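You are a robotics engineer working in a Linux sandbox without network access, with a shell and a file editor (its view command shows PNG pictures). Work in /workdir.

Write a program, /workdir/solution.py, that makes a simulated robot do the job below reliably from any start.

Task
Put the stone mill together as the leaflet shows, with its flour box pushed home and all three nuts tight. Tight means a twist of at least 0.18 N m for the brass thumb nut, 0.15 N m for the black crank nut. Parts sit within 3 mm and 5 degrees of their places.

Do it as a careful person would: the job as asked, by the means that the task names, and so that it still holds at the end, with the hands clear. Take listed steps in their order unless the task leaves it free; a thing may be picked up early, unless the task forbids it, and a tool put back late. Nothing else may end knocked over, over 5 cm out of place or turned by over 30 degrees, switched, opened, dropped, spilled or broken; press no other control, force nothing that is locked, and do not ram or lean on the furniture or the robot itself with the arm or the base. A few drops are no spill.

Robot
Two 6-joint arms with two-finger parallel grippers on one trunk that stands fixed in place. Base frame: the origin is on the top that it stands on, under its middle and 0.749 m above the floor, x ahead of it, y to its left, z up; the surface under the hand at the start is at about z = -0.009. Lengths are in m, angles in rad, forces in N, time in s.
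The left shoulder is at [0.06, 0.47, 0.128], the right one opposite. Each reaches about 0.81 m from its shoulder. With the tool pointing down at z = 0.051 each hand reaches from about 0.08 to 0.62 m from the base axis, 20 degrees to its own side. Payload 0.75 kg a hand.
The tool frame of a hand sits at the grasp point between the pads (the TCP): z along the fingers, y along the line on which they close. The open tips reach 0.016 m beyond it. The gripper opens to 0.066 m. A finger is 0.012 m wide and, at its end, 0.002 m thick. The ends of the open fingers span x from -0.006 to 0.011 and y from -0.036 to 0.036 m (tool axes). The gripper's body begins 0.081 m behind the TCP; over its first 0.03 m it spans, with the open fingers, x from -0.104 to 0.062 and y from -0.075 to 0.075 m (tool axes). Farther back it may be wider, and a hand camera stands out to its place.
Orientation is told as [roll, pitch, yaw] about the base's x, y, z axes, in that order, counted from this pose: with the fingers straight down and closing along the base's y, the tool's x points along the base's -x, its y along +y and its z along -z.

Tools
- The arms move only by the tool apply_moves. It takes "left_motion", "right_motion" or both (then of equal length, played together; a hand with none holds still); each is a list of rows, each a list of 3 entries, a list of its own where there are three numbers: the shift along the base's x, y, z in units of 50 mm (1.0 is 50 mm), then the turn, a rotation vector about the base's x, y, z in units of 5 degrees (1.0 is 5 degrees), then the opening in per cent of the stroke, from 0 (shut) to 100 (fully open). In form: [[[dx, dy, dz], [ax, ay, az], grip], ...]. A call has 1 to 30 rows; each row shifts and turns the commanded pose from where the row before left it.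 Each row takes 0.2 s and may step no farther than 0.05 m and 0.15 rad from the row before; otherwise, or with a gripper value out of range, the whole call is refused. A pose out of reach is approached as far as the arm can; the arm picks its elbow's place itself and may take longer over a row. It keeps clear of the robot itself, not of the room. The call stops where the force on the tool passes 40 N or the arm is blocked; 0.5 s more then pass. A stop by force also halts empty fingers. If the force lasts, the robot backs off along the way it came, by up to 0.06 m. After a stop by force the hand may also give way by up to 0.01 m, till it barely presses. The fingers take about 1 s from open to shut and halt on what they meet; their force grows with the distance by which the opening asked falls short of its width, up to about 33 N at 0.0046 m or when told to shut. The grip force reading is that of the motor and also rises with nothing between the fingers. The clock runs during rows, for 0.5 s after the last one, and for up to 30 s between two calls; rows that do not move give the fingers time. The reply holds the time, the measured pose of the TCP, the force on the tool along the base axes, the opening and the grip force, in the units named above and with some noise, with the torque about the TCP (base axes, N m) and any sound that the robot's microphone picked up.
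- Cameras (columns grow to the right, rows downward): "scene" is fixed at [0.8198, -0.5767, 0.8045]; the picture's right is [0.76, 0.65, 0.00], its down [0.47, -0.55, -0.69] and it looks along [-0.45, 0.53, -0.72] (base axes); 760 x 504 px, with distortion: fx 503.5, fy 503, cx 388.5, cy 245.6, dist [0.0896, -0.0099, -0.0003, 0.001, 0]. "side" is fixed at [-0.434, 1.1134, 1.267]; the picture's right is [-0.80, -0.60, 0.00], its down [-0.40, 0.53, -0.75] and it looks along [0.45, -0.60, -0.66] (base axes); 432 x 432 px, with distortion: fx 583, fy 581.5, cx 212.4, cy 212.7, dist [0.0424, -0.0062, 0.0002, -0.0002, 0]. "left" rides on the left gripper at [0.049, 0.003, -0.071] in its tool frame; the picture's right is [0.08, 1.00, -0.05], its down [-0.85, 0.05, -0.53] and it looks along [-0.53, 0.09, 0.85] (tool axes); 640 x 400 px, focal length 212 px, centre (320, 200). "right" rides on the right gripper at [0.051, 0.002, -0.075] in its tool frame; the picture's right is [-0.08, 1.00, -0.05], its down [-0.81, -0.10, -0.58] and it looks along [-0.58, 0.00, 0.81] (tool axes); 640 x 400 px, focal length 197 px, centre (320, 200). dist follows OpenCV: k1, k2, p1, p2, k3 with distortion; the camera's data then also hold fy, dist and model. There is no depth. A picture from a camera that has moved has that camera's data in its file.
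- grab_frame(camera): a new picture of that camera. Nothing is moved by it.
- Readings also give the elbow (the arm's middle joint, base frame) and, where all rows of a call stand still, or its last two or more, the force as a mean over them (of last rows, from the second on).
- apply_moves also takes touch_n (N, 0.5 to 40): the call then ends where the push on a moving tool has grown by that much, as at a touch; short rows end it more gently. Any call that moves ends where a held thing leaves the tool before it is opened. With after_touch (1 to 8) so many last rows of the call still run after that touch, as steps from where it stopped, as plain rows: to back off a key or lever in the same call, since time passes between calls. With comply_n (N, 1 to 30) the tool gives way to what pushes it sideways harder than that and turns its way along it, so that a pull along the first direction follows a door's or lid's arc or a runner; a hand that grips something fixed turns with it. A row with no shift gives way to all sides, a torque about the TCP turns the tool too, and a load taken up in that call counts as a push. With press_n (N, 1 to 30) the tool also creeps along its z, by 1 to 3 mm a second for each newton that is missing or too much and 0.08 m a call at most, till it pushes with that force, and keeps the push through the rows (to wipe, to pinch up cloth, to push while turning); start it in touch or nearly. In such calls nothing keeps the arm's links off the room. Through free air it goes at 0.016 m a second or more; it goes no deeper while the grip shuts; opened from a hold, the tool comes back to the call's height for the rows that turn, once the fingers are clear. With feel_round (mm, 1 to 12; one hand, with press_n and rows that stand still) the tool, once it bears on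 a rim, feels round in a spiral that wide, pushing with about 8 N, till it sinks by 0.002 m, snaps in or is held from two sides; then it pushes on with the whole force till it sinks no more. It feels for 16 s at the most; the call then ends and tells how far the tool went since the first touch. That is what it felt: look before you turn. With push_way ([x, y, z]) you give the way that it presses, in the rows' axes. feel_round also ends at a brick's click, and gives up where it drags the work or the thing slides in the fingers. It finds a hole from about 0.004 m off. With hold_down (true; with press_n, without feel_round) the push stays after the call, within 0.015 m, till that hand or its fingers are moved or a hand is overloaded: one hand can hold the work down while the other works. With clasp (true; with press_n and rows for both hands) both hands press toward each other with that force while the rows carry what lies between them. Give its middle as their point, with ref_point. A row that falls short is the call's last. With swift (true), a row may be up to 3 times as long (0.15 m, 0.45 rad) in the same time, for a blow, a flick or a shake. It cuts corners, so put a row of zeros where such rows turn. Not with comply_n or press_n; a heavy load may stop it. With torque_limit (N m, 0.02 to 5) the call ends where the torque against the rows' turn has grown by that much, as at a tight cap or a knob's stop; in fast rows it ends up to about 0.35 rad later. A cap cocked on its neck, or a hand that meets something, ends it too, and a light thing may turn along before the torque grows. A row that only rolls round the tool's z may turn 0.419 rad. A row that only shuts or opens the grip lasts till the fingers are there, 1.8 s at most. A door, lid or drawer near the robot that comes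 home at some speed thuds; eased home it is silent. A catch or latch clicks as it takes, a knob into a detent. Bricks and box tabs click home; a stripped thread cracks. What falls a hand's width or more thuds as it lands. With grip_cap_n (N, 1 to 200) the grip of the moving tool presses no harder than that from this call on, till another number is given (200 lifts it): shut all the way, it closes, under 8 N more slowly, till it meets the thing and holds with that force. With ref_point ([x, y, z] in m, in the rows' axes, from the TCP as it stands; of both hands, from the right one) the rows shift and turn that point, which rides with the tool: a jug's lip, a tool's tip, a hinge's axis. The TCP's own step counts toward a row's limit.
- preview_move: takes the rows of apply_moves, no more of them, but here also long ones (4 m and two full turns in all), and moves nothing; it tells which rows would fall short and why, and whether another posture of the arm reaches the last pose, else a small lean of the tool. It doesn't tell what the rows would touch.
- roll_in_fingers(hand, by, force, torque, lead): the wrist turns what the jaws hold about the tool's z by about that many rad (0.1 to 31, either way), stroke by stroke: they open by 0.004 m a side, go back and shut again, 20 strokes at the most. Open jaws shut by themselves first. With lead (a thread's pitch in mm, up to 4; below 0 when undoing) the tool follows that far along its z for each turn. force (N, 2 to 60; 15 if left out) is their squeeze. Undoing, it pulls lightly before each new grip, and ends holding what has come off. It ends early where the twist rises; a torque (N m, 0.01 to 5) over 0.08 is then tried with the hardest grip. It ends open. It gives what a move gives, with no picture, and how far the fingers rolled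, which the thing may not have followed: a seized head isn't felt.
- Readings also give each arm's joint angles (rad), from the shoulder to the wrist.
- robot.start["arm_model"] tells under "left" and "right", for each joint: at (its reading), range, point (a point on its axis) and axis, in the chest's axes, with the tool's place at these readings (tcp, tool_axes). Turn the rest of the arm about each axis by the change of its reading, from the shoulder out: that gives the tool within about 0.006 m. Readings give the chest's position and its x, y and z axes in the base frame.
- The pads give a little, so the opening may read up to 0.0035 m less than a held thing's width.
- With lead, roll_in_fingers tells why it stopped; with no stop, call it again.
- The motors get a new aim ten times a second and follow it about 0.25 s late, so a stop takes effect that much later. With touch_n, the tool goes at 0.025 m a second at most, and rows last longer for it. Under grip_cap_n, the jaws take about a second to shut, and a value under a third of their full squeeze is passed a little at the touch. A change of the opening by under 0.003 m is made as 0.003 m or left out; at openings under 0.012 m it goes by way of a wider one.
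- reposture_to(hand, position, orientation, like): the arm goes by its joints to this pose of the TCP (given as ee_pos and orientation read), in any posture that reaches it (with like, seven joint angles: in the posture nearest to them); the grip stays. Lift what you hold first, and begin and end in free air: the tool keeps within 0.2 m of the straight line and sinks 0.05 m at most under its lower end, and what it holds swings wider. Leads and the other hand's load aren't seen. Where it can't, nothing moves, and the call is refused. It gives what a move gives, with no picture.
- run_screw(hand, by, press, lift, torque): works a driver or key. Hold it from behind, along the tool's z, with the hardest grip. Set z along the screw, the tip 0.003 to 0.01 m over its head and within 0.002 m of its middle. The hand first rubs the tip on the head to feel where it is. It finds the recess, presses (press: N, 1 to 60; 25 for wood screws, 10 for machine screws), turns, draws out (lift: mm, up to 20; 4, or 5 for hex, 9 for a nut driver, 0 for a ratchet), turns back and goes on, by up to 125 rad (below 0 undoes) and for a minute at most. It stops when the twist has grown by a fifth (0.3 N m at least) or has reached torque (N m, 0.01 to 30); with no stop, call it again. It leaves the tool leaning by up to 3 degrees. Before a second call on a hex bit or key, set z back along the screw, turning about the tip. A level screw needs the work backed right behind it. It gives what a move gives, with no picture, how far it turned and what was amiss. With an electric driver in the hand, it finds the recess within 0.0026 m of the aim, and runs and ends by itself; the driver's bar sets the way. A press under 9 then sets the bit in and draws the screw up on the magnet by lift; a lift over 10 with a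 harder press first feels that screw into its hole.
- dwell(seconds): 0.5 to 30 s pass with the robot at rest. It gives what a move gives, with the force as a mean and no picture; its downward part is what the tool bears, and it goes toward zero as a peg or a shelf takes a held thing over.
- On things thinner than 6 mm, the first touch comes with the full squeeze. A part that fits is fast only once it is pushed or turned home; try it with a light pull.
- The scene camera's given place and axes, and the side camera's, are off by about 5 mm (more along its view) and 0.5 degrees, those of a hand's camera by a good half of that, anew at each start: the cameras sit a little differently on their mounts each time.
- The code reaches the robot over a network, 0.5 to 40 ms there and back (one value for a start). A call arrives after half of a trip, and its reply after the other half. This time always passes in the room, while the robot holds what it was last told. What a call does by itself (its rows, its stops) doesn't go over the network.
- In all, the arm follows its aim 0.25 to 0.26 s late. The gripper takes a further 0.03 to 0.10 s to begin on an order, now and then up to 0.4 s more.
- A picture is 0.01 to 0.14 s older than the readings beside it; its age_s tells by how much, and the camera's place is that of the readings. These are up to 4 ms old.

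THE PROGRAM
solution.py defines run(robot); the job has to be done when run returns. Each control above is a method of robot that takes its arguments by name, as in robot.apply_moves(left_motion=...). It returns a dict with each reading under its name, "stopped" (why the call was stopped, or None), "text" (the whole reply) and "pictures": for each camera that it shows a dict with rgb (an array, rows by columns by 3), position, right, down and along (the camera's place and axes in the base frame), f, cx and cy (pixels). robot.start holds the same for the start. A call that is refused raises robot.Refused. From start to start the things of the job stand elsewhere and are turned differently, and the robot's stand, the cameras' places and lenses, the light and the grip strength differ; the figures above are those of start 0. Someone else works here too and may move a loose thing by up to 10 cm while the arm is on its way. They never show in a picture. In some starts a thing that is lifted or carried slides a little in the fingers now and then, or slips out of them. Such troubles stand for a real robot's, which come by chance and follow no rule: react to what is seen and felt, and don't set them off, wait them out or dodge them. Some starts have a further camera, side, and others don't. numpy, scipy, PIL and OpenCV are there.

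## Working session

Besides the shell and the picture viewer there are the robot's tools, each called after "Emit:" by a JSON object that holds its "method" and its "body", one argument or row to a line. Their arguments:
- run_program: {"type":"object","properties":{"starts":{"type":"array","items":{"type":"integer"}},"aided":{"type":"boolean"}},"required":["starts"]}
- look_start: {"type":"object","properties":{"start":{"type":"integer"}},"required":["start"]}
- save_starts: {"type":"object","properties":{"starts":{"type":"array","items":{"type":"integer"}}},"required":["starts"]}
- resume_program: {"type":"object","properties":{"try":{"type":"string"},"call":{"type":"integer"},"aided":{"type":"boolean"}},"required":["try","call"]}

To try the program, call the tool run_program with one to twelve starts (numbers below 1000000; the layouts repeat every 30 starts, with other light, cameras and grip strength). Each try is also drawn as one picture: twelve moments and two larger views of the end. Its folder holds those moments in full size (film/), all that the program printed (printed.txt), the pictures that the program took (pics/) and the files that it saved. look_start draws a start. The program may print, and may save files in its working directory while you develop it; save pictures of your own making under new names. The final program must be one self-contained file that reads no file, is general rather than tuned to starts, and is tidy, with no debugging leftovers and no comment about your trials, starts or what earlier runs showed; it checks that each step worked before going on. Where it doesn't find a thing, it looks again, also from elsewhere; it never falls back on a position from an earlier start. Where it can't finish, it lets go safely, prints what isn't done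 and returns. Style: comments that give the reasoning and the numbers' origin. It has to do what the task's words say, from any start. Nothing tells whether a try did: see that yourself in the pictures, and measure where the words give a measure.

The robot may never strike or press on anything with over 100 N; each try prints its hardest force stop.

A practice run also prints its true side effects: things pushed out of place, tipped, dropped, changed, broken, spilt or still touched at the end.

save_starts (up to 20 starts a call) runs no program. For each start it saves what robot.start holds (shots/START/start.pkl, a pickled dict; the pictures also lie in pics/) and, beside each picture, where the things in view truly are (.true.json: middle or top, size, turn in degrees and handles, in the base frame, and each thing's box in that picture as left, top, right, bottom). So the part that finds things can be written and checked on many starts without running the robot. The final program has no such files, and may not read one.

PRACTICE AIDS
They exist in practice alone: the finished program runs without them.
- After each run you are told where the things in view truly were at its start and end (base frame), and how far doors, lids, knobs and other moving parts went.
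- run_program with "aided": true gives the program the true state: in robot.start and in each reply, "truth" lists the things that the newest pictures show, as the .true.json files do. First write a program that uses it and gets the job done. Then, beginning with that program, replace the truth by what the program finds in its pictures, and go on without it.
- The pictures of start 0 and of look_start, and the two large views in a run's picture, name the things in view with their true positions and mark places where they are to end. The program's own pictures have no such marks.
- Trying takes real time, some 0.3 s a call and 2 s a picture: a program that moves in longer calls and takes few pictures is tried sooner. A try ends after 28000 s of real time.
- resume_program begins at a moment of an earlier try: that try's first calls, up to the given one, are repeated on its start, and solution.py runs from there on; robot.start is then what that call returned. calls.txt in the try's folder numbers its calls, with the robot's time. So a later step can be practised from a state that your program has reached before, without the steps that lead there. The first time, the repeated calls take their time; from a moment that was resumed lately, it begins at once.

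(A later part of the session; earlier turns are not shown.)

```bash
cd /workdir && wc -l src/*.py dev/*.py && cat src/a_geometry.py src/b_parts.py
```

```text
   236 src/a_geometry.py
   101 src/b_parts.py
   220 src/c_vision.py
   307 src/d_arm.py
   161 src/e_bench.py
   156 src/f_mill.py
   113 src/h_plans.py
    73 src/i_hands.py
    94 src/j_fit.py
    26 src/k_nuts.py
    23 dev/closeups.py
     4 dev/ed.py
    31 dev/errmodel.py
    21 dev/errmodel2.py
    19 dev/fitbase.py
    23 dev/fitbase2.py
    25 dev/fitbase3.py
    24 dev/fitfing.py
    22 dev/fitparts.py
    20 dev/grip.py
    27 dev/head0.py
   156 dev/hooks.py
    25 dev/kin.py
     5 dev/leadplot.py
   127 dev/lib.py
    21 dev/mock.py
    18 dev/mont.py
    18 dev/plantest.py
    12 dev/play.py
    12 dev/play2.py
    50 dev/shapes.py
    14 dev/stiff.py
     9 dev/stroketest.py
    14 dev/t.py
    10 dev/tab.py
    10 dev/truth.py
    11 dev/x_noise.py
    16 dev/x_one.py
    41 dev/x_two.py
    35 dev/x_views.py
  2330 total
import contextlib
import functools
import itertools

import cv2
import numpy as np
from scipy import ndimage
from scipy.optimize import least_squares, linear_sum_assignment
from scipy.spatial.transform import Rotation

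MM = 0.001
DEG = np.pi / 180
UP = np.array([0.0, 0.0, 1.0])


# ======================================================================================
# Poses (4 x 4 matrices) and solids
# ======================================================================================

def make_pose(axes, origin):
    """This and the next four also work on stacks of poses."""
    pose = np.zeros(np.broadcast_shapes(np.shape(axes)[:-2], np.shape(origin)[:-1]) + (4, 4))
    pose[..., :3, :3], pose[..., :3, 3], pose[..., 3, 3] = axes, origin, 1
    return pose


def shift(x=0.0, y=0.0, z=0.0):
    return make_pose(np.eye(3), np.stack(np.broadcast_arrays(x, y, z), -1))


def turn(axis, angle):
    """Rotation about the x (0), y (1) or z (2) axis."""
    i, j = (axis + 1) % 3, (axis + 2) % 3
    pose = np.tile(np.eye(4), np.shape(angle) + (1, 1))
    pose[..., i, i] = pose[..., j, j] = np.cos(angle)
    pose[..., j, i], pose[..., i, j] = np.sin(angle), -np.sin(angle)
    return pose


def inverse(pose):
    axes = np.swapaxes(pose[..., :3, :3], -1, -2)
    return make_pose(axes, -(axes @ pose[..., :3, 3:])[..., 0])


def apply(pose, points):
    origin = pose[..., None, :3, 3] if np.ndim(points) > 1 else pose[..., :3, 3]
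    return np.asarray(points) @ np.swapaxes(pose[..., :3, :3], -1, -2) + origin


def combinations(*choices):
    """Flat arrays that hold every combination of the choices."""
    return [values.ravel() for values in np.meshgrid(*choices, indexing="ij")]


def nudged(pose, step):
    """The pose shifted by step[:3] and turned about its own origin by step[3:] (base axes)."""
    axes = cv2.Rodrigues(np.array(step[3:], float))[0] @ pose[:3, :3]
    return make_pose(axes, pose[:3, 3] + step[:3])


def step_between(start, end):
    """The step for which nudged(start, step) is end."""
    rotation = Rotation.from_matrix(end[:3, :3] @ start[:3, :3].T).as_rotvec()
    return np.r_[end[:3, 3] - start[:3, 3], rotation]


def heading(pose):
    return np.arctan2(pose[..., 1, 0] - pose[..., 0, 1], pose[..., 0, 0] + pose[..., 1, 1])


def lean(pose):
    return np.arccos(np.clip(pose[..., 2, 2], -1, 1))


def wrap(angle, period=2 * np.pi):
    return (angle + period / 2) % period - period / 2


def norm(vectors):
    return np.linalg.norm(vectors, axis=-1)


def unit(vectors):
    return vectors / np.maximum(norm(vectors), 1e-12)[..., None]


def outline(circles, sides):
    """Corners of the convex outline round circles (x, y, r), listed anticlockwise."""
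    circles = np.array(circles, float)
    if len(circles) == 1:
        arcs = [np.arange(sides) * 2 * np.pi / sides]
    else:
        gap = np.roll(circles, -1, 0) - circles
        leave = np.arctan2(gap[:, 1], gap[:, 0]) - np.arccos(-gap[:, 2] / norm(gap[:, :2]))
        spans = (leave - np.roll(leave, 1)) % (2 * np.pi)
        arcs = [np.linspace(end - span, end, 2 + int(span * sides / 7) if r else 1)
                for end, span, r in zip(leave, spans, circles[:, 2])]
    return np.vstack([[x, y] + r * np.c_[np.cos(a), np.sin(a)]
                      for (x, y, r), a in zip(circles, arcs)])


def disc(radius, x=0.0, y=0.0):
    return [(x, y, radius)]


def oblong(x0, x1, y0, y1, r=0.0):
    return [(x1 - r, y0 + r, r), (x1 - r, y1 - r, r), (x0 + r, y1 - r, r), (x0 + r, y0 + r, r)]


def square(half, r=0.0):
    return oblong(-half, half, -half, half, r)


class Prism:
    """A convex piece between an outline at z0 and the same (or a top) outline at z1."""

    def __init__(self, circles, z0, z1, top=None, sides=24, frame=np.eye(4)):
        low, high = outline(circles, sides), outline(top or circles, sides)
        n = len(low)
        self.corners = apply(frame, np.r_[np.c_[low, [z0] * n], np.c_[high, [z1] * n]])
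        low, high = self.corners[:n], self.corners[n:]
        walls = unit(np.cross(np.roll(low, -1, 0) - low, high - low))
        self.normals = np.vstack([walls, -frame[:3, 2], frame[:3, 2]])
        self.offsets = np.sum(self.normals * np.vstack([low, low[0], high[0]]), 1)
        self.middle = self.corners.mean(0)
        self.radius = norm(self.corners - self.middle).max()
        i, j = np.arange(n), (np.arange(n) + 1) % n
        # One row an edge: its two corners, then its two faces.
        self.edges = np.vstack([np.c_[i, j, i, [n] * n], np.c_[i + n, j + n, i, [n + 1] * n],
                                np.c_[j, j + n, i, j]])

    def distance(self, points):
        """Below 0 inside. Outside: to the farthest face's plane, then along it to the face."""
        heights = points @ self.normals.T - self.offsets
        face, height = heights.argmax(-1), heights.max(-1)
        cosines = self.normals @ self.normals.T
        sines = np.sqrt(np.maximum(1 - cosines ** 2, 1e-4))
        aside = ((heights - height[..., None] * cosines[face]) / sines[face]).max(-1)
        return np.where(height > 0, np.hypot(height, aside), height)

    def crossing(self, eye, rays):
        """Where the rays enter and leave the piece, as shares of their length."""
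        slope = rays @ self.normals.T
        share = (self.offsets - self.normals @ eye) / np.where(slope == 0, 1e-12, slope)
        return (np.where(slope < 0, share, 0).max(1).clip(0, None),
                np.where(slope >= 0, share, 1).min(1).clip(None, 1))


def rod(radius, z0, z1, x=0.0, y=0.0, top=None, **options):
    """An upright cylinder, or a cone if its top has another radius."""
    options.setdefault("sides", 16 if radius < 9 else 24 if radius < 20 else 40)
    return Prism(disc(radius, x, y), z0, z1, top=top and disc(top, x, y), **options)


class Shape:
    """Convex pieces less convex holes, in mm, with points along all edges that can show."""

    def __init__(self, pieces, holes=(), spacing=1.0):
        self.pieces, self.holes = list(pieces), list(holes)
        self.corners = np.vstack([piece.corners for piece in self.pieces])
        self.low, self.high = self.corners.min(0), self.corners.max(0)
        self.middle = (self.low + self.high) / 2
        self.radius = norm(self.corners - self.middle).max()
        rows = []
        for prism in self.pieces + self.holes:
            a, b = prism.corners[prism.edges[:, 0]], prism.corners[prism.edges[:, 1]]
            count = np.ceil(norm(b - a) / spacing).astype(int).clip(1, None)
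            k = np.repeat(np.arange(len(a)), count)
            share = np.concatenate([(np.arange(c) + 0.5) / c for c in count])[:, None]
            rows.append(np.hstack([a[k] + share * (b - a)[k], (b - a)[k] / count[k, None],
                                   prism.normals[prism.edges[k, 2]],
                                   prism.normals[prism.edges[k, 3]]]))
        rows = np.vstack(rows)
        rows = rows[np.abs(self.distance(rows[:, :3])) < 0.05]
        # A small ring round an edge lies half inside the solid where the surface is smooth;
        # such an edge shows only as an outline. Clearly more or less than half is a crease.
        across = np.cross(unit(rows[:, 3:6]), rows[:, 6:9])
        inside = sum(self.distance(rows[:, :3] + 0.3 * (np.cos(a) * across
                                                        + np.sin(a) * rows[:, 6:9])) < 0
                     for a in (np.arange(12) + 0.5) * np.pi / 6)
        keep = (inside > 0) & (inside < 12)
        self.points, self.tangents, self.face_a, self.face_b = np.hsplit(rows[keep], 4)
        self.crease = np.abs(inside[keep] - 6) >= 2

    def distance(self, points):
        distance = np.min([piece.distance(points) for piece in self.pieces], 0)
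        for hole in self.holes:
            distance = np.maximum(distance, -hole.distance(points))
        return distance

    def hides(self, eye, points):
        """Which points have more than 0.7 mm of this solid between them and the eye."""
        rays = points - eye
        hidden = np.zeros(len(points), bool)
        for piece in self.pieces:
            near = np.flatnonzero(~hidden & (norm(np.cross(unit(rays), piece.middle - eye))
                                             < piece.radius))
            enter, leave = piece.crossing(eye, rays[near])
            near, enter, leave = (values[leave > enter] for values in (near, enter, leave))
            if len(near):
                solid = leave - enter
                for hole in self.holes:
                    start, end = hole.crossing(eye, rays[near])
                    solid -= (np.minimum(end, leave) - np.maximum(start, enter)).clip(0, None)
                hidden[near] = solid * norm(rays[near]) > 0.7
        return hidden


class Body:
    """A shape at a pose; scale is the thing's size over the shape's."""

    def __init__(self, name, shape, pose, scale=1.0):
        self.name, self.shape, self.pose, self.scale = name, shape, pose, scale

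    def at(self, pose):
        return Body(self.name, self.shape, pose, self.scale)

    def to_world(self, points):
        return apply(self.pose, np.asarray(points) * self.scale * MM)

    def to_shape(self, points):
        return (points - self.pose[:3, 3]) @ self.pose[:3, :3] / (self.scale * MM)

    @property
    def middle(self):
        return self.to_world(self.shape.middle)

    @property
    def radius(self):
        return self.shape.radius * self.scale * MM

    def distance(self, points):
        return self.shape.distance(self.to_shape(points)) * self.scale * MM

    def hides(self, eye, points):
        return self.shape.hides(self.to_shape(eye), self.to_shape(points))


# ======================================================================================
# The mill's parts and the leaflet's order
# ======================================================================================
# Sizes are in mm, measured by fitting these solids to close pictures. A mill is some percent
# larger or smaller as a whole; that scale is measured on its base.

MAST = Shape([rod(52, -10, 25), rod(25, 25, 900)], spacing=100)
ARM_FOOT = Shape([Prism(square(100), -10, 12), rod(70, 12, 75), rod(55, 75, 165)], spacing=100)
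LEAFLET = Shape([Prism(oblong(-210, 210, -96, 96), 0, 265, top=oblong(-210, 210, 40, 96))], spacing=20)


def bore(radius, z0, z1, x=0.0, y=0.0, top=None):
    return rod(radius, z0 - 0.01, z1 + 0.01, x, y, top)


def pair(make, radius, z0, z1, y):
    return [make(radius, z0, z1, 0, -y), make(radius, z0, z1, 0, y)]


# The mill's frame: under the middle of the base, the studs along y, the box's opening at -x.
FRONT, DECK, STUD, STUD_TIP = -49.5, 65.5, 56.0, 171.5
BASE = Shape([Prism(oblong(-52.2, 57.1, -76.1, 76.1, 4.5), 49.7, DECK, sides=12),
              Prism(oblong(-55.2, 59.9, -100, 100, 8.3), 0, 7.5, sides=16),
              Prism(oblong(FRONT, 54.8, -73.9, 73.9), 7.5, 49.7),
              *pair(rod, 3.95, DECK, 169.5, STUD), *pair(rod, 3.1, 169.5, STUD_TIP, STUD),
              *pair(rod, 2.65, DECK, DECK + 7, 20.1)],
             [bore(10.3, DECK - 12, DECK), Prism(oblong(FRONT - 0.01, 46, -41.5, 41.5), 7.5, 49.7)],
             spacing=1.5)
KNOB = shift(z=22) @ turn(1, -np.pi / 2)
SHAPES = {
    "box": Shape([Prism(oblong(0, 92, -40, 40), 0, 38.5), Prism(oblong(-8, 0, -47, 47), 0, 40),
                  rod(3, 8, 20, frame=KNOB), rod(8.7, 20, 30.3, frame=KNOB)],
                 [Prism(oblong(4.2, 87.8, -35.8, 35.8), 4.8, 38.51)], spacing=1.5),
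    "bush": Shape([rod(10, 0, 22.1), rod(10, 22.1, 24, top=9.2)],
                  [bore(5.2, 3, 22.4), bore(5.2, 22.4, 24, top=6.8)]),
    "bed": Shape([rod(29, 0, 16)], [bore(10.55, 0, 16), *pair(bore, 3.25, 0, 16, 20)]),
    "spindle": Shape([rod(4.9, 0, 22), Prism(square(5.2), 22, 43), rod(4.9, 43, 129),
                      Prism(square(3.35), 129, 141), rod(2.8, 141, 148.4)], spacing=0.7),
    "runner": Shape([rod(29, 0, 19)],
                    [Prism(square(5.6), -0.01, 19.01), *pair(bore, 3.65, 0, 19, 13.5)]),
    "casing": Shape([rod(39.8, 0, 44), Prism([(0, -STUD, 12), (0, STUD, 12)], 0, 44)],
                    [bore(33.1, 0, 44), *pair(bore, 4.65, 0, 44, STUD)]),
    "hopper": Shape([rod(37.2, 7.5, 43, top=42), rod(30.1, 0, 7.5)],
                    [bore(35.2, 21.3, 43, top=36.8), rod(16.9, 2.5, 21.3, top=35.2, sides=40),
                     rod(16.9, -0.01, 2.51, sides=40)]),
    "pillar": Shape([rod(10, 0, 44)], [bore(5.1, 0, 44)]),
    "bridge": Shape([Prism([(0, -STUD, 11.8), (0, 0, 14), (0, STUD, 11.8), (0, 0, 14)], 0, 10)],
                    [bore(5.75, 0, 10), *pair(bore, 4.85, 0, 10, STUD)]),
    "thumb nut": Shape([rod(12.7, 4, 15), rod(8.3, 0, 4)], [bore(4.2, 0, 15)]),
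    "crank": Shape([Prism([(0, 0, 12), (78, 0, 9)], 0, 12), rod(5.85, 12, 31, 78, top=11.4, sides=24),
                    rod(11.4, 31, 46, 78, top=12), rod(12, 46, 52, 78, top=8)],
                   [Prism(square(3.7), -0.01, 12.01)]),
    "crank nut": Shape([rod(12.5, 3.5, 15), rod(12.5, 15, 18.5, top=11), rod(7.5, 0, 3.5)],
                       [bore(3.2, 0, 12)]),
    "block": Shape([Prism(square(30, 4), 0, 26, sides=12)], [bore(5.6, 4, 26)], spacing=1.5),
}
# How many equal looks a part has in a full turn; 24 stands for round.
LOOKS = {"box": 1, "crank": 1, "bed": 2, "casing": 2, "bridge": 2, "runner": 2, "spindle": 4,
         "block": 4, "bush": 24, "hopper": 24, "pillar": 24, "thumb nut": 24, "crank nut": 24}
TURNING = ("spindle", "runner", "crank", "crank nut")

# Ways to hold a part: the pads' middle, the width between them, the turns of that hold about
# the part's axis (at 0 the fingers close along the part's y), and the lean of the wall held.
ROUND, FULL_TURN = range(0, 180, 15), range(0, 360, 15)
HOLDS = {
    "box": [((0, 1.9, 29), 12.2, [90], 0)],
    "bush": [((0, 0, 19), 20, ROUND, 0)],
    "bed": [((0, 0, 9), 58, ROUND, 0)],
    "spindle": [((0, 0, 115), 9.8, ROUND, 0)],
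    "runner": [((0, 0, 11), 58, ROUND, 0)],
    "casing": [((0, 36.45, 42), 6.7, [90, 270], 0), ((51, 0, 30), 24, [90, 270], 0)],
    "hopper": [((0, 38.4, 33), 4.6, FULL_TURN, -6)],
    "pillar": [((0, 0, 35), 20, ROUND, 0)],
    "bridge": [((0, 0, 7), 28, [90], 0)],
    "thumb nut": [((0, 0, 10), 26, ROUND, 0)],
    "crank": [((28, 0, 7.5), 22, [0], 0)],
    "crank nut": [((0, 0, 11), 25, ROUND, 0)],
}


class Seat:
    """A part's place in the mill's frame. Its gates are the heights at which its foot meets
    something that it has to slide over or into; those above the studs are on the spindle."""

    def __init__(self, name, place, gates, yaw=0.0):
        self.name, self.place, self.gates, self.yaw = name, place, gates, yaw


FOOT = 56.5  # of the spindle
SEATS = [Seat("box", (FRONT, 0, 7.5), []), Seat("bush", (0, 0, DECK - 12), [DECK]),
         Seat("bed", (0, 0, DECK), [DECK + 12]), Seat("spindle", (0, 0, FOOT), [DECK + 12]),
         Seat("runner", (0, 0, DECK + 16), [FOOT + 148.4, FOOT + 141, FOOT + 129, FOOT + 43]),
         Seat("casing", (0, 0, DECK), [STUD_TIP]), Seat("hopper", (0, 0, DECK + 36.5), [DECK + 44]),
         *(Seat("pillar", (0, y, DECK + 44), [STUD_TIP]) for y in (-STUD, STUD)),
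         Seat("bridge", (0, 0, DECK + 88), [FOOT + 148.4, FOOT + 141, FOOT + 129, STUD_TIP]),
         *(Seat("thumb nut", (0, y, DECK + 98), [STUD_TIP]) for y in (-STUD, STUD)),
         Seat("crank", (0, 0, FOOT + 129), [FOOT + 148.4, FOOT + 141], -np.pi / 2),
         Seat("crank nut", (0, 0, FOOT + 141), [FOOT + 148.4])]
LANE = Shape([Prism(oblong(FRONT - 150, FRONT, -58, 58), 0, 60)], spacing=100)
```

```bash
cd /workdir && cat src/c_vision.py
```

```text
# ======================================================================================
# Pictures, and fitting a solid's edges to them
# ======================================================================================

class View:
    """A picture with its camera; blockers are solids known to stand in the way."""

    def __init__(self, picture, pose=None, blockers=()):
        self.picture = picture
        self.smooth = cv2.GaussianBlur(picture["rgb"].astype(np.float32), (0, 0), 0.6)
        axes = np.c_[picture["right"], picture["down"], picture["along"]]
        told = make_pose(Rotation.from_matrix(axes).as_matrix(), picture["position"])
        self.pose = told if pose is None else pose
        self.focal = np.array([picture["f"], picture.get("fy", picture["f"])])
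        self.centre = np.array([picture["cx"], picture["cy"]]) - 0.5  # to array indices
        self.lens = picture.get("dist", (0, 0))[:2]
        self.size = np.array(self.smooth.shape[1::-1])
        self.blockers = list(blockers)

    @property
    def eye(self):
        return self.pose[:3, 3]

    def project(self, points):
        local = (points - self.eye) @ self.pose[:3, :3]
        flat = local[..., :2] / np.maximum(local[..., 2:], 1e-4)
        r2 = np.sum(flat ** 2, -1, keepdims=True).clip(0, 2)
        return flat * (1 + self.lens[0] * r2 + self.lens[1] * r2 ** 2) * self.focal + self.centre

    def rays(self, pixels):
        flat = bent = (pixels - self.centre) / self.focal
        for _ in range(4):
            r2 = np.sum(flat ** 2, -1, keepdims=True)
            flat = bent / (1 + self.lens[0] * r2 + self.lens[1] * r2 ** 2)
        return unit(np.concatenate([flat, np.ones_like(flat[..., :1])], -1)) @ self.pose[:3, :3].T

    def sample(self, pixels, image=None):
        pixels = np.asarray(pixels, np.float32)
        image = self.smooth if image is None else image
        grid = pixels.reshape(len(pixels), -1, 2)
        values = cv2.remap(image, grid, None, cv2.INTER_LINEAR, borderMode=cv2.BORDER_REPLICATE)
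        return values.reshape(pixels.shape[:-1] + image.shape[2:])

    def shows(self, points, others=()):
        pixels = self.project(points)
        shown = np.all((pixels > 3) & (pixels < self.size - 4), 1)
        for body in self.blockers + list(others):
            aside = norm(np.cross(unit(points - self.eye), body.middle - self.eye))
            near = shown & (aside < body.radius)
            if near.any():
                shown[near] = ~body.hides(self.eye, points[near])
        return shown

    def edges(self, body, others=(), gap=2.0):
        """Points and directions (base frame) of the body's visible edges, some pixels apart."""
        shape = body.shape
        sight = body.to_shape(self.eye) - shape.points
        rim = np.sum(shape.face_a * sight, 1) * np.sum(shape.face_b * sight, 1) < 0
        points = body.to_world(shape.points[shape.crease | rim])
        along = shape.tangents[shape.crease | rim] @ body.pose[:3, :3].T * body.scale * MM
        length = norm(self.project(points + along) - self.project(points)).clip(0, gap)
        keep = np.diff(np.floor(np.cumsum(length) / gap), prepend=0) > 0
        keep[keep] = self.shows(points[keep], [body, *others])
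        return points[keep], unit(along[keep])

    def edge_maps(self):
        """How clear an edge of each of 12 directions lies within 2 px of each pixel."""
        gx, gy = (cv2.Sobel(self.smooth, cv2.CV_32F, i, 1 - i, scale=1 / 8) for i in (1, 0))
        xx, xy, yy = (gx * gx).sum(2), (gx * gy).sum(2), (gy * gy).sum(2)
        strength = edge_strength(np.sqrt(xx + yy), self.smooth.mean(2))
        twice = np.arctan2(2 * xy, xx - yy)
        maps = (strength * np.cos(twice - np.float32(k * np.pi / 6)).clip(0, 1) ** 4
                for k in range(12))
        return np.array([cv2.blur(cv2.dilate(np.uint8(255 * m), np.ones((3, 3))), (3, 3))
                         for m in maps])

    def edge_cells(self, points, along):
        """The nearest pixel and the direction's number for points on edges."""
        pixels = self.project(points)
        du, dv = np.moveaxis(self.project(points + 1e-4 * along) - pixels, -1, 0)
        return np.round(pixels).astype(int), np.round(np.arctan2(du, -dv) * 12 / np.pi).astype(int) % 12

    def move_scores(self, points, along, moves):
        """The mean edge map under the points, for each of many small moves of them."""
        pixels, bins = self.edge_cells(apply(moves, points), along @ inverse(moves)[:, :3, :3])
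        u, v = np.moveaxis(pixels.clip(0, self.size - 1), -1, 0)
        return self.edge_maps[bins, v, u].sum(-1) / (255 * max(len(points), 1))

    def shift_scores(self, points, along, reach):
        """The mean edge map under the points, for every shift of the picture up to reach."""
        pixels, bins = self.edge_cells(points, along)
        scores = np.zeros((2 * reach + 1,) * 2, np.float32)
        for (u, v), k in zip(pixels - reach, bins):
            patch = self.edge_maps[k][max(v, 0):v + 2 * reach + 1, max(u, 0):u + 2 * reach + 1]
            scores[max(-v, 0):, max(-u, 0):][:patch.shape[0], :patch.shape[1]] += patch
        return scores / (255 * max(len(points), 1))

    def contrast(self, points, along, reach):
        """The change of colour across edges, every half pixel out to reach on both sides."""
        pixels = self.project(points)
        lengthwise = unit(self.project(points + 1e-4 * along) - pixels)
        across = lengthwise[:, ::-1] * [1, -1]
        offsets = np.arange(-2 * reach - 2, 2 * reach + 3) / 2
        line = pixels[:, None] + offsets[:, None] * across[:, None]
        colour = sum(self.sample(line + k * lengthwise[:, None]) for k in (-1, 0, 1)) / 3
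        change = norm(colour[:, 2:] - colour[:, :-2])
        return offsets[1:-1], across, change, colour[:, 1:-1].mean(2)


def edge_strength(change, brightness):
    """0 to 1; a step of about 5 % of the local brightness a pixel counts half."""
    return change ** 2 / (change ** 2 + (3 + 0.06 * brightness) ** 2)


def match_edges(view, points, along, spread):
    """For each edge point: pixels to the likeliest edge in the picture, its weight, and how
    that distance changes as the point moves."""
    offsets, across, change, brightness = view.contrast(points, along, int(2.5 * spread) + 1)
    before, here, after = change[:, :-2], change[:, 1:-1], change[:, 2:]
    # Sharpened pictures ring beside a strong edge; such side peaks aren't edges.
    strongest = ndimage.maximum_filter1d(change, 9, axis=1)[:, 1:-1]
    peak = (here >= before) & (here > after) & (here > 0.45 * strongest)
    place = offsets[1:-1] + 0.25 * (before - after) / np.minimum(before + after - 2 * here, -1e-6)
    weight = peak * edge_strength(here, brightness[:, 1:-1]) * np.exp(-0.5 * (place / spread) ** 2)
    best = np.arange(len(points)), weight.argmax(1)
    pixels = view.project(points)
    slope = np.stack([np.sum((view.project(points + 1e-5 * axis) - pixels) * across, 1) / 1e-5
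                      for axis in np.eye(3)], 1)
    return np.where(weight[best] > 0, place[best], 0), weight[best], slope


class Fit:
    """A fitted pose, the share of the edges that the pictures bear out, and the pictures'
    information (inverse covariance) on a step of that pose."""

    def __init__(self, pose, support=0.0, count=0, information=np.zeros((6, 6))):
        self.pose, self.support, self.count, self.information = pose, support, count, information


def fit_pose(views, bodies, leeway, others=(), spreads=(3, 2, 1.3, 0.8), prior=None, pivot=None):
    """Move bodies (as one) till their edges lie on the pictures'. leeway is the standard
    deviation of three shifts, and of three turns about the pivot, from the first one's prior."""
    start = pose = bodies[0].pose
    prior = start if prior is None else prior
    freedoms = np.eye(6)
    if pivot is not None:
        freedoms[:3, 3:] = np.cross(prior[:3, 3] - pivot, np.eye(3)).T
    stiffness = freedoms.T @ np.diag(1 / np.maximum(leeway, 1e-6) ** 2) @ freedoms
    for k, spread in enumerate(spreads):
        if k in (0, len(spreads) - 2):  # what is visible changes little on the way
            moved = [body.at(pose @ inverse(start) @ body.pose) for body in bodies]
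            seen = []
            for view in views:
                found = [view.edges(body, [*others, *(b for b in moved if b is not body)])
                         for body in moved]
                points, along = (np.vstack(part) for part in zip(*found))
                if len(points):
                    seen.append((view, apply(inverse(pose), points), along @ pose[:3, :3]))
            if sum(len(points) for _, points, _ in seen) < 6:
                return Fit(start)
        for _ in range(3):
            rows = []
            for view, points, along in seen:
                arm = points @ pose[:3, :3].T
                miss, weight, slope = match_edges(view, arm + pose[:3, 3],
                                                  along @ pose[:3, :3].T, spread)
                rows.append(np.c_[miss, weight, slope, np.cross(arm, slope)])
            rows = np.vstack(rows)
            # Neighbouring points err together, so each counts as being good to 1.5 px only.
            weighted = rows[:, 2:] * rows[:, 1:2] / max(spread, 1.5) ** 2
            information = weighted.T @ rows[:, 2:]
            pull = weighted.T @ rows[:, 0] + stiffness @ step_between(pose, prior)
            pose = nudged(pose, np.linalg.solve(information + stiffness, pull))
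    return Fit(pose, rows[:, 1].mean(), len(rows), information)


def search(views, body, poses, reach, slop=0.0, others=()):
    """Slide the body from each pose over the table by up to reach. Gives (score, pose) for the
    best place of each, best first. Each picture may be off by slop, in m at the body."""
    steps = np.linspace(-reach, reach, 2 * int(reach / 0.001) + 1)
    moves = np.transpose(combinations(steps, steps, [0]))
    results = []
    for pose in poses:
        total, weights = np.zeros(len(moves)), 2.0  # a few points alone must not win
        for view in views:
            points, along = view.edges(body.at(pose), others, gap=3.5)
            if len(points) > 5:
                middle = points.mean(0)
                pixels = np.round(view.project(middle + moves) - view.project(middle)).astype(int)
                play = int(slop * view.focal[0] / norm(middle - view.eye))
                span = min(np.abs(pixels).max() + play, 90)
                scores = ndimage.maximum_filter(view.shift_scores(points, along, span), 2 * play + 1)
                column, row = (pixels + span).clip(0, 2 * span).T
                total += np.sqrt(len(points)) * scores[row, column]
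                weights += np.sqrt(len(points))
        results.append((total.max() / weights, shift(*moves[total.argmax()]) @ pose))
    return sorted(results, key=lambda result: -result[0])


def sight_search(view, body, reach):
    """The body's pose that suits a picture whose camera may be turned by some degrees."""
    def swung(pose, step):
        return nudged(shift(*view.eye), step) @ shift(*-view.eye) @ pose

    best, sight = (0.0, body.pose), body.middle - view.eye
    for roll, zoom in itertools.product(np.arange(-6, 7, 2) * DEG, (-0.06, -0.02, 0.02, 0.06)):
        pose = swung(body.pose, np.r_[zoom * sight, roll * unit(sight)])
        for span in (reach, 8):
            points, along = view.edges(body.at(pose), gap=5)
            if len(points) < 20:
                break
            _, score, _, peak = cv2.minMaxLoc(view.shift_scores(points, along, span))
            seen = view.rays(view.project(points.mean(0)) + peak - span)
            pose = swung(pose, np.r_[0, 0, 0, np.cross(unit(points.mean(0) - view.eye), seen)])
        else:
            best = max(best, (score, pose), key=lambda result: result[0])
    return best[1]
```

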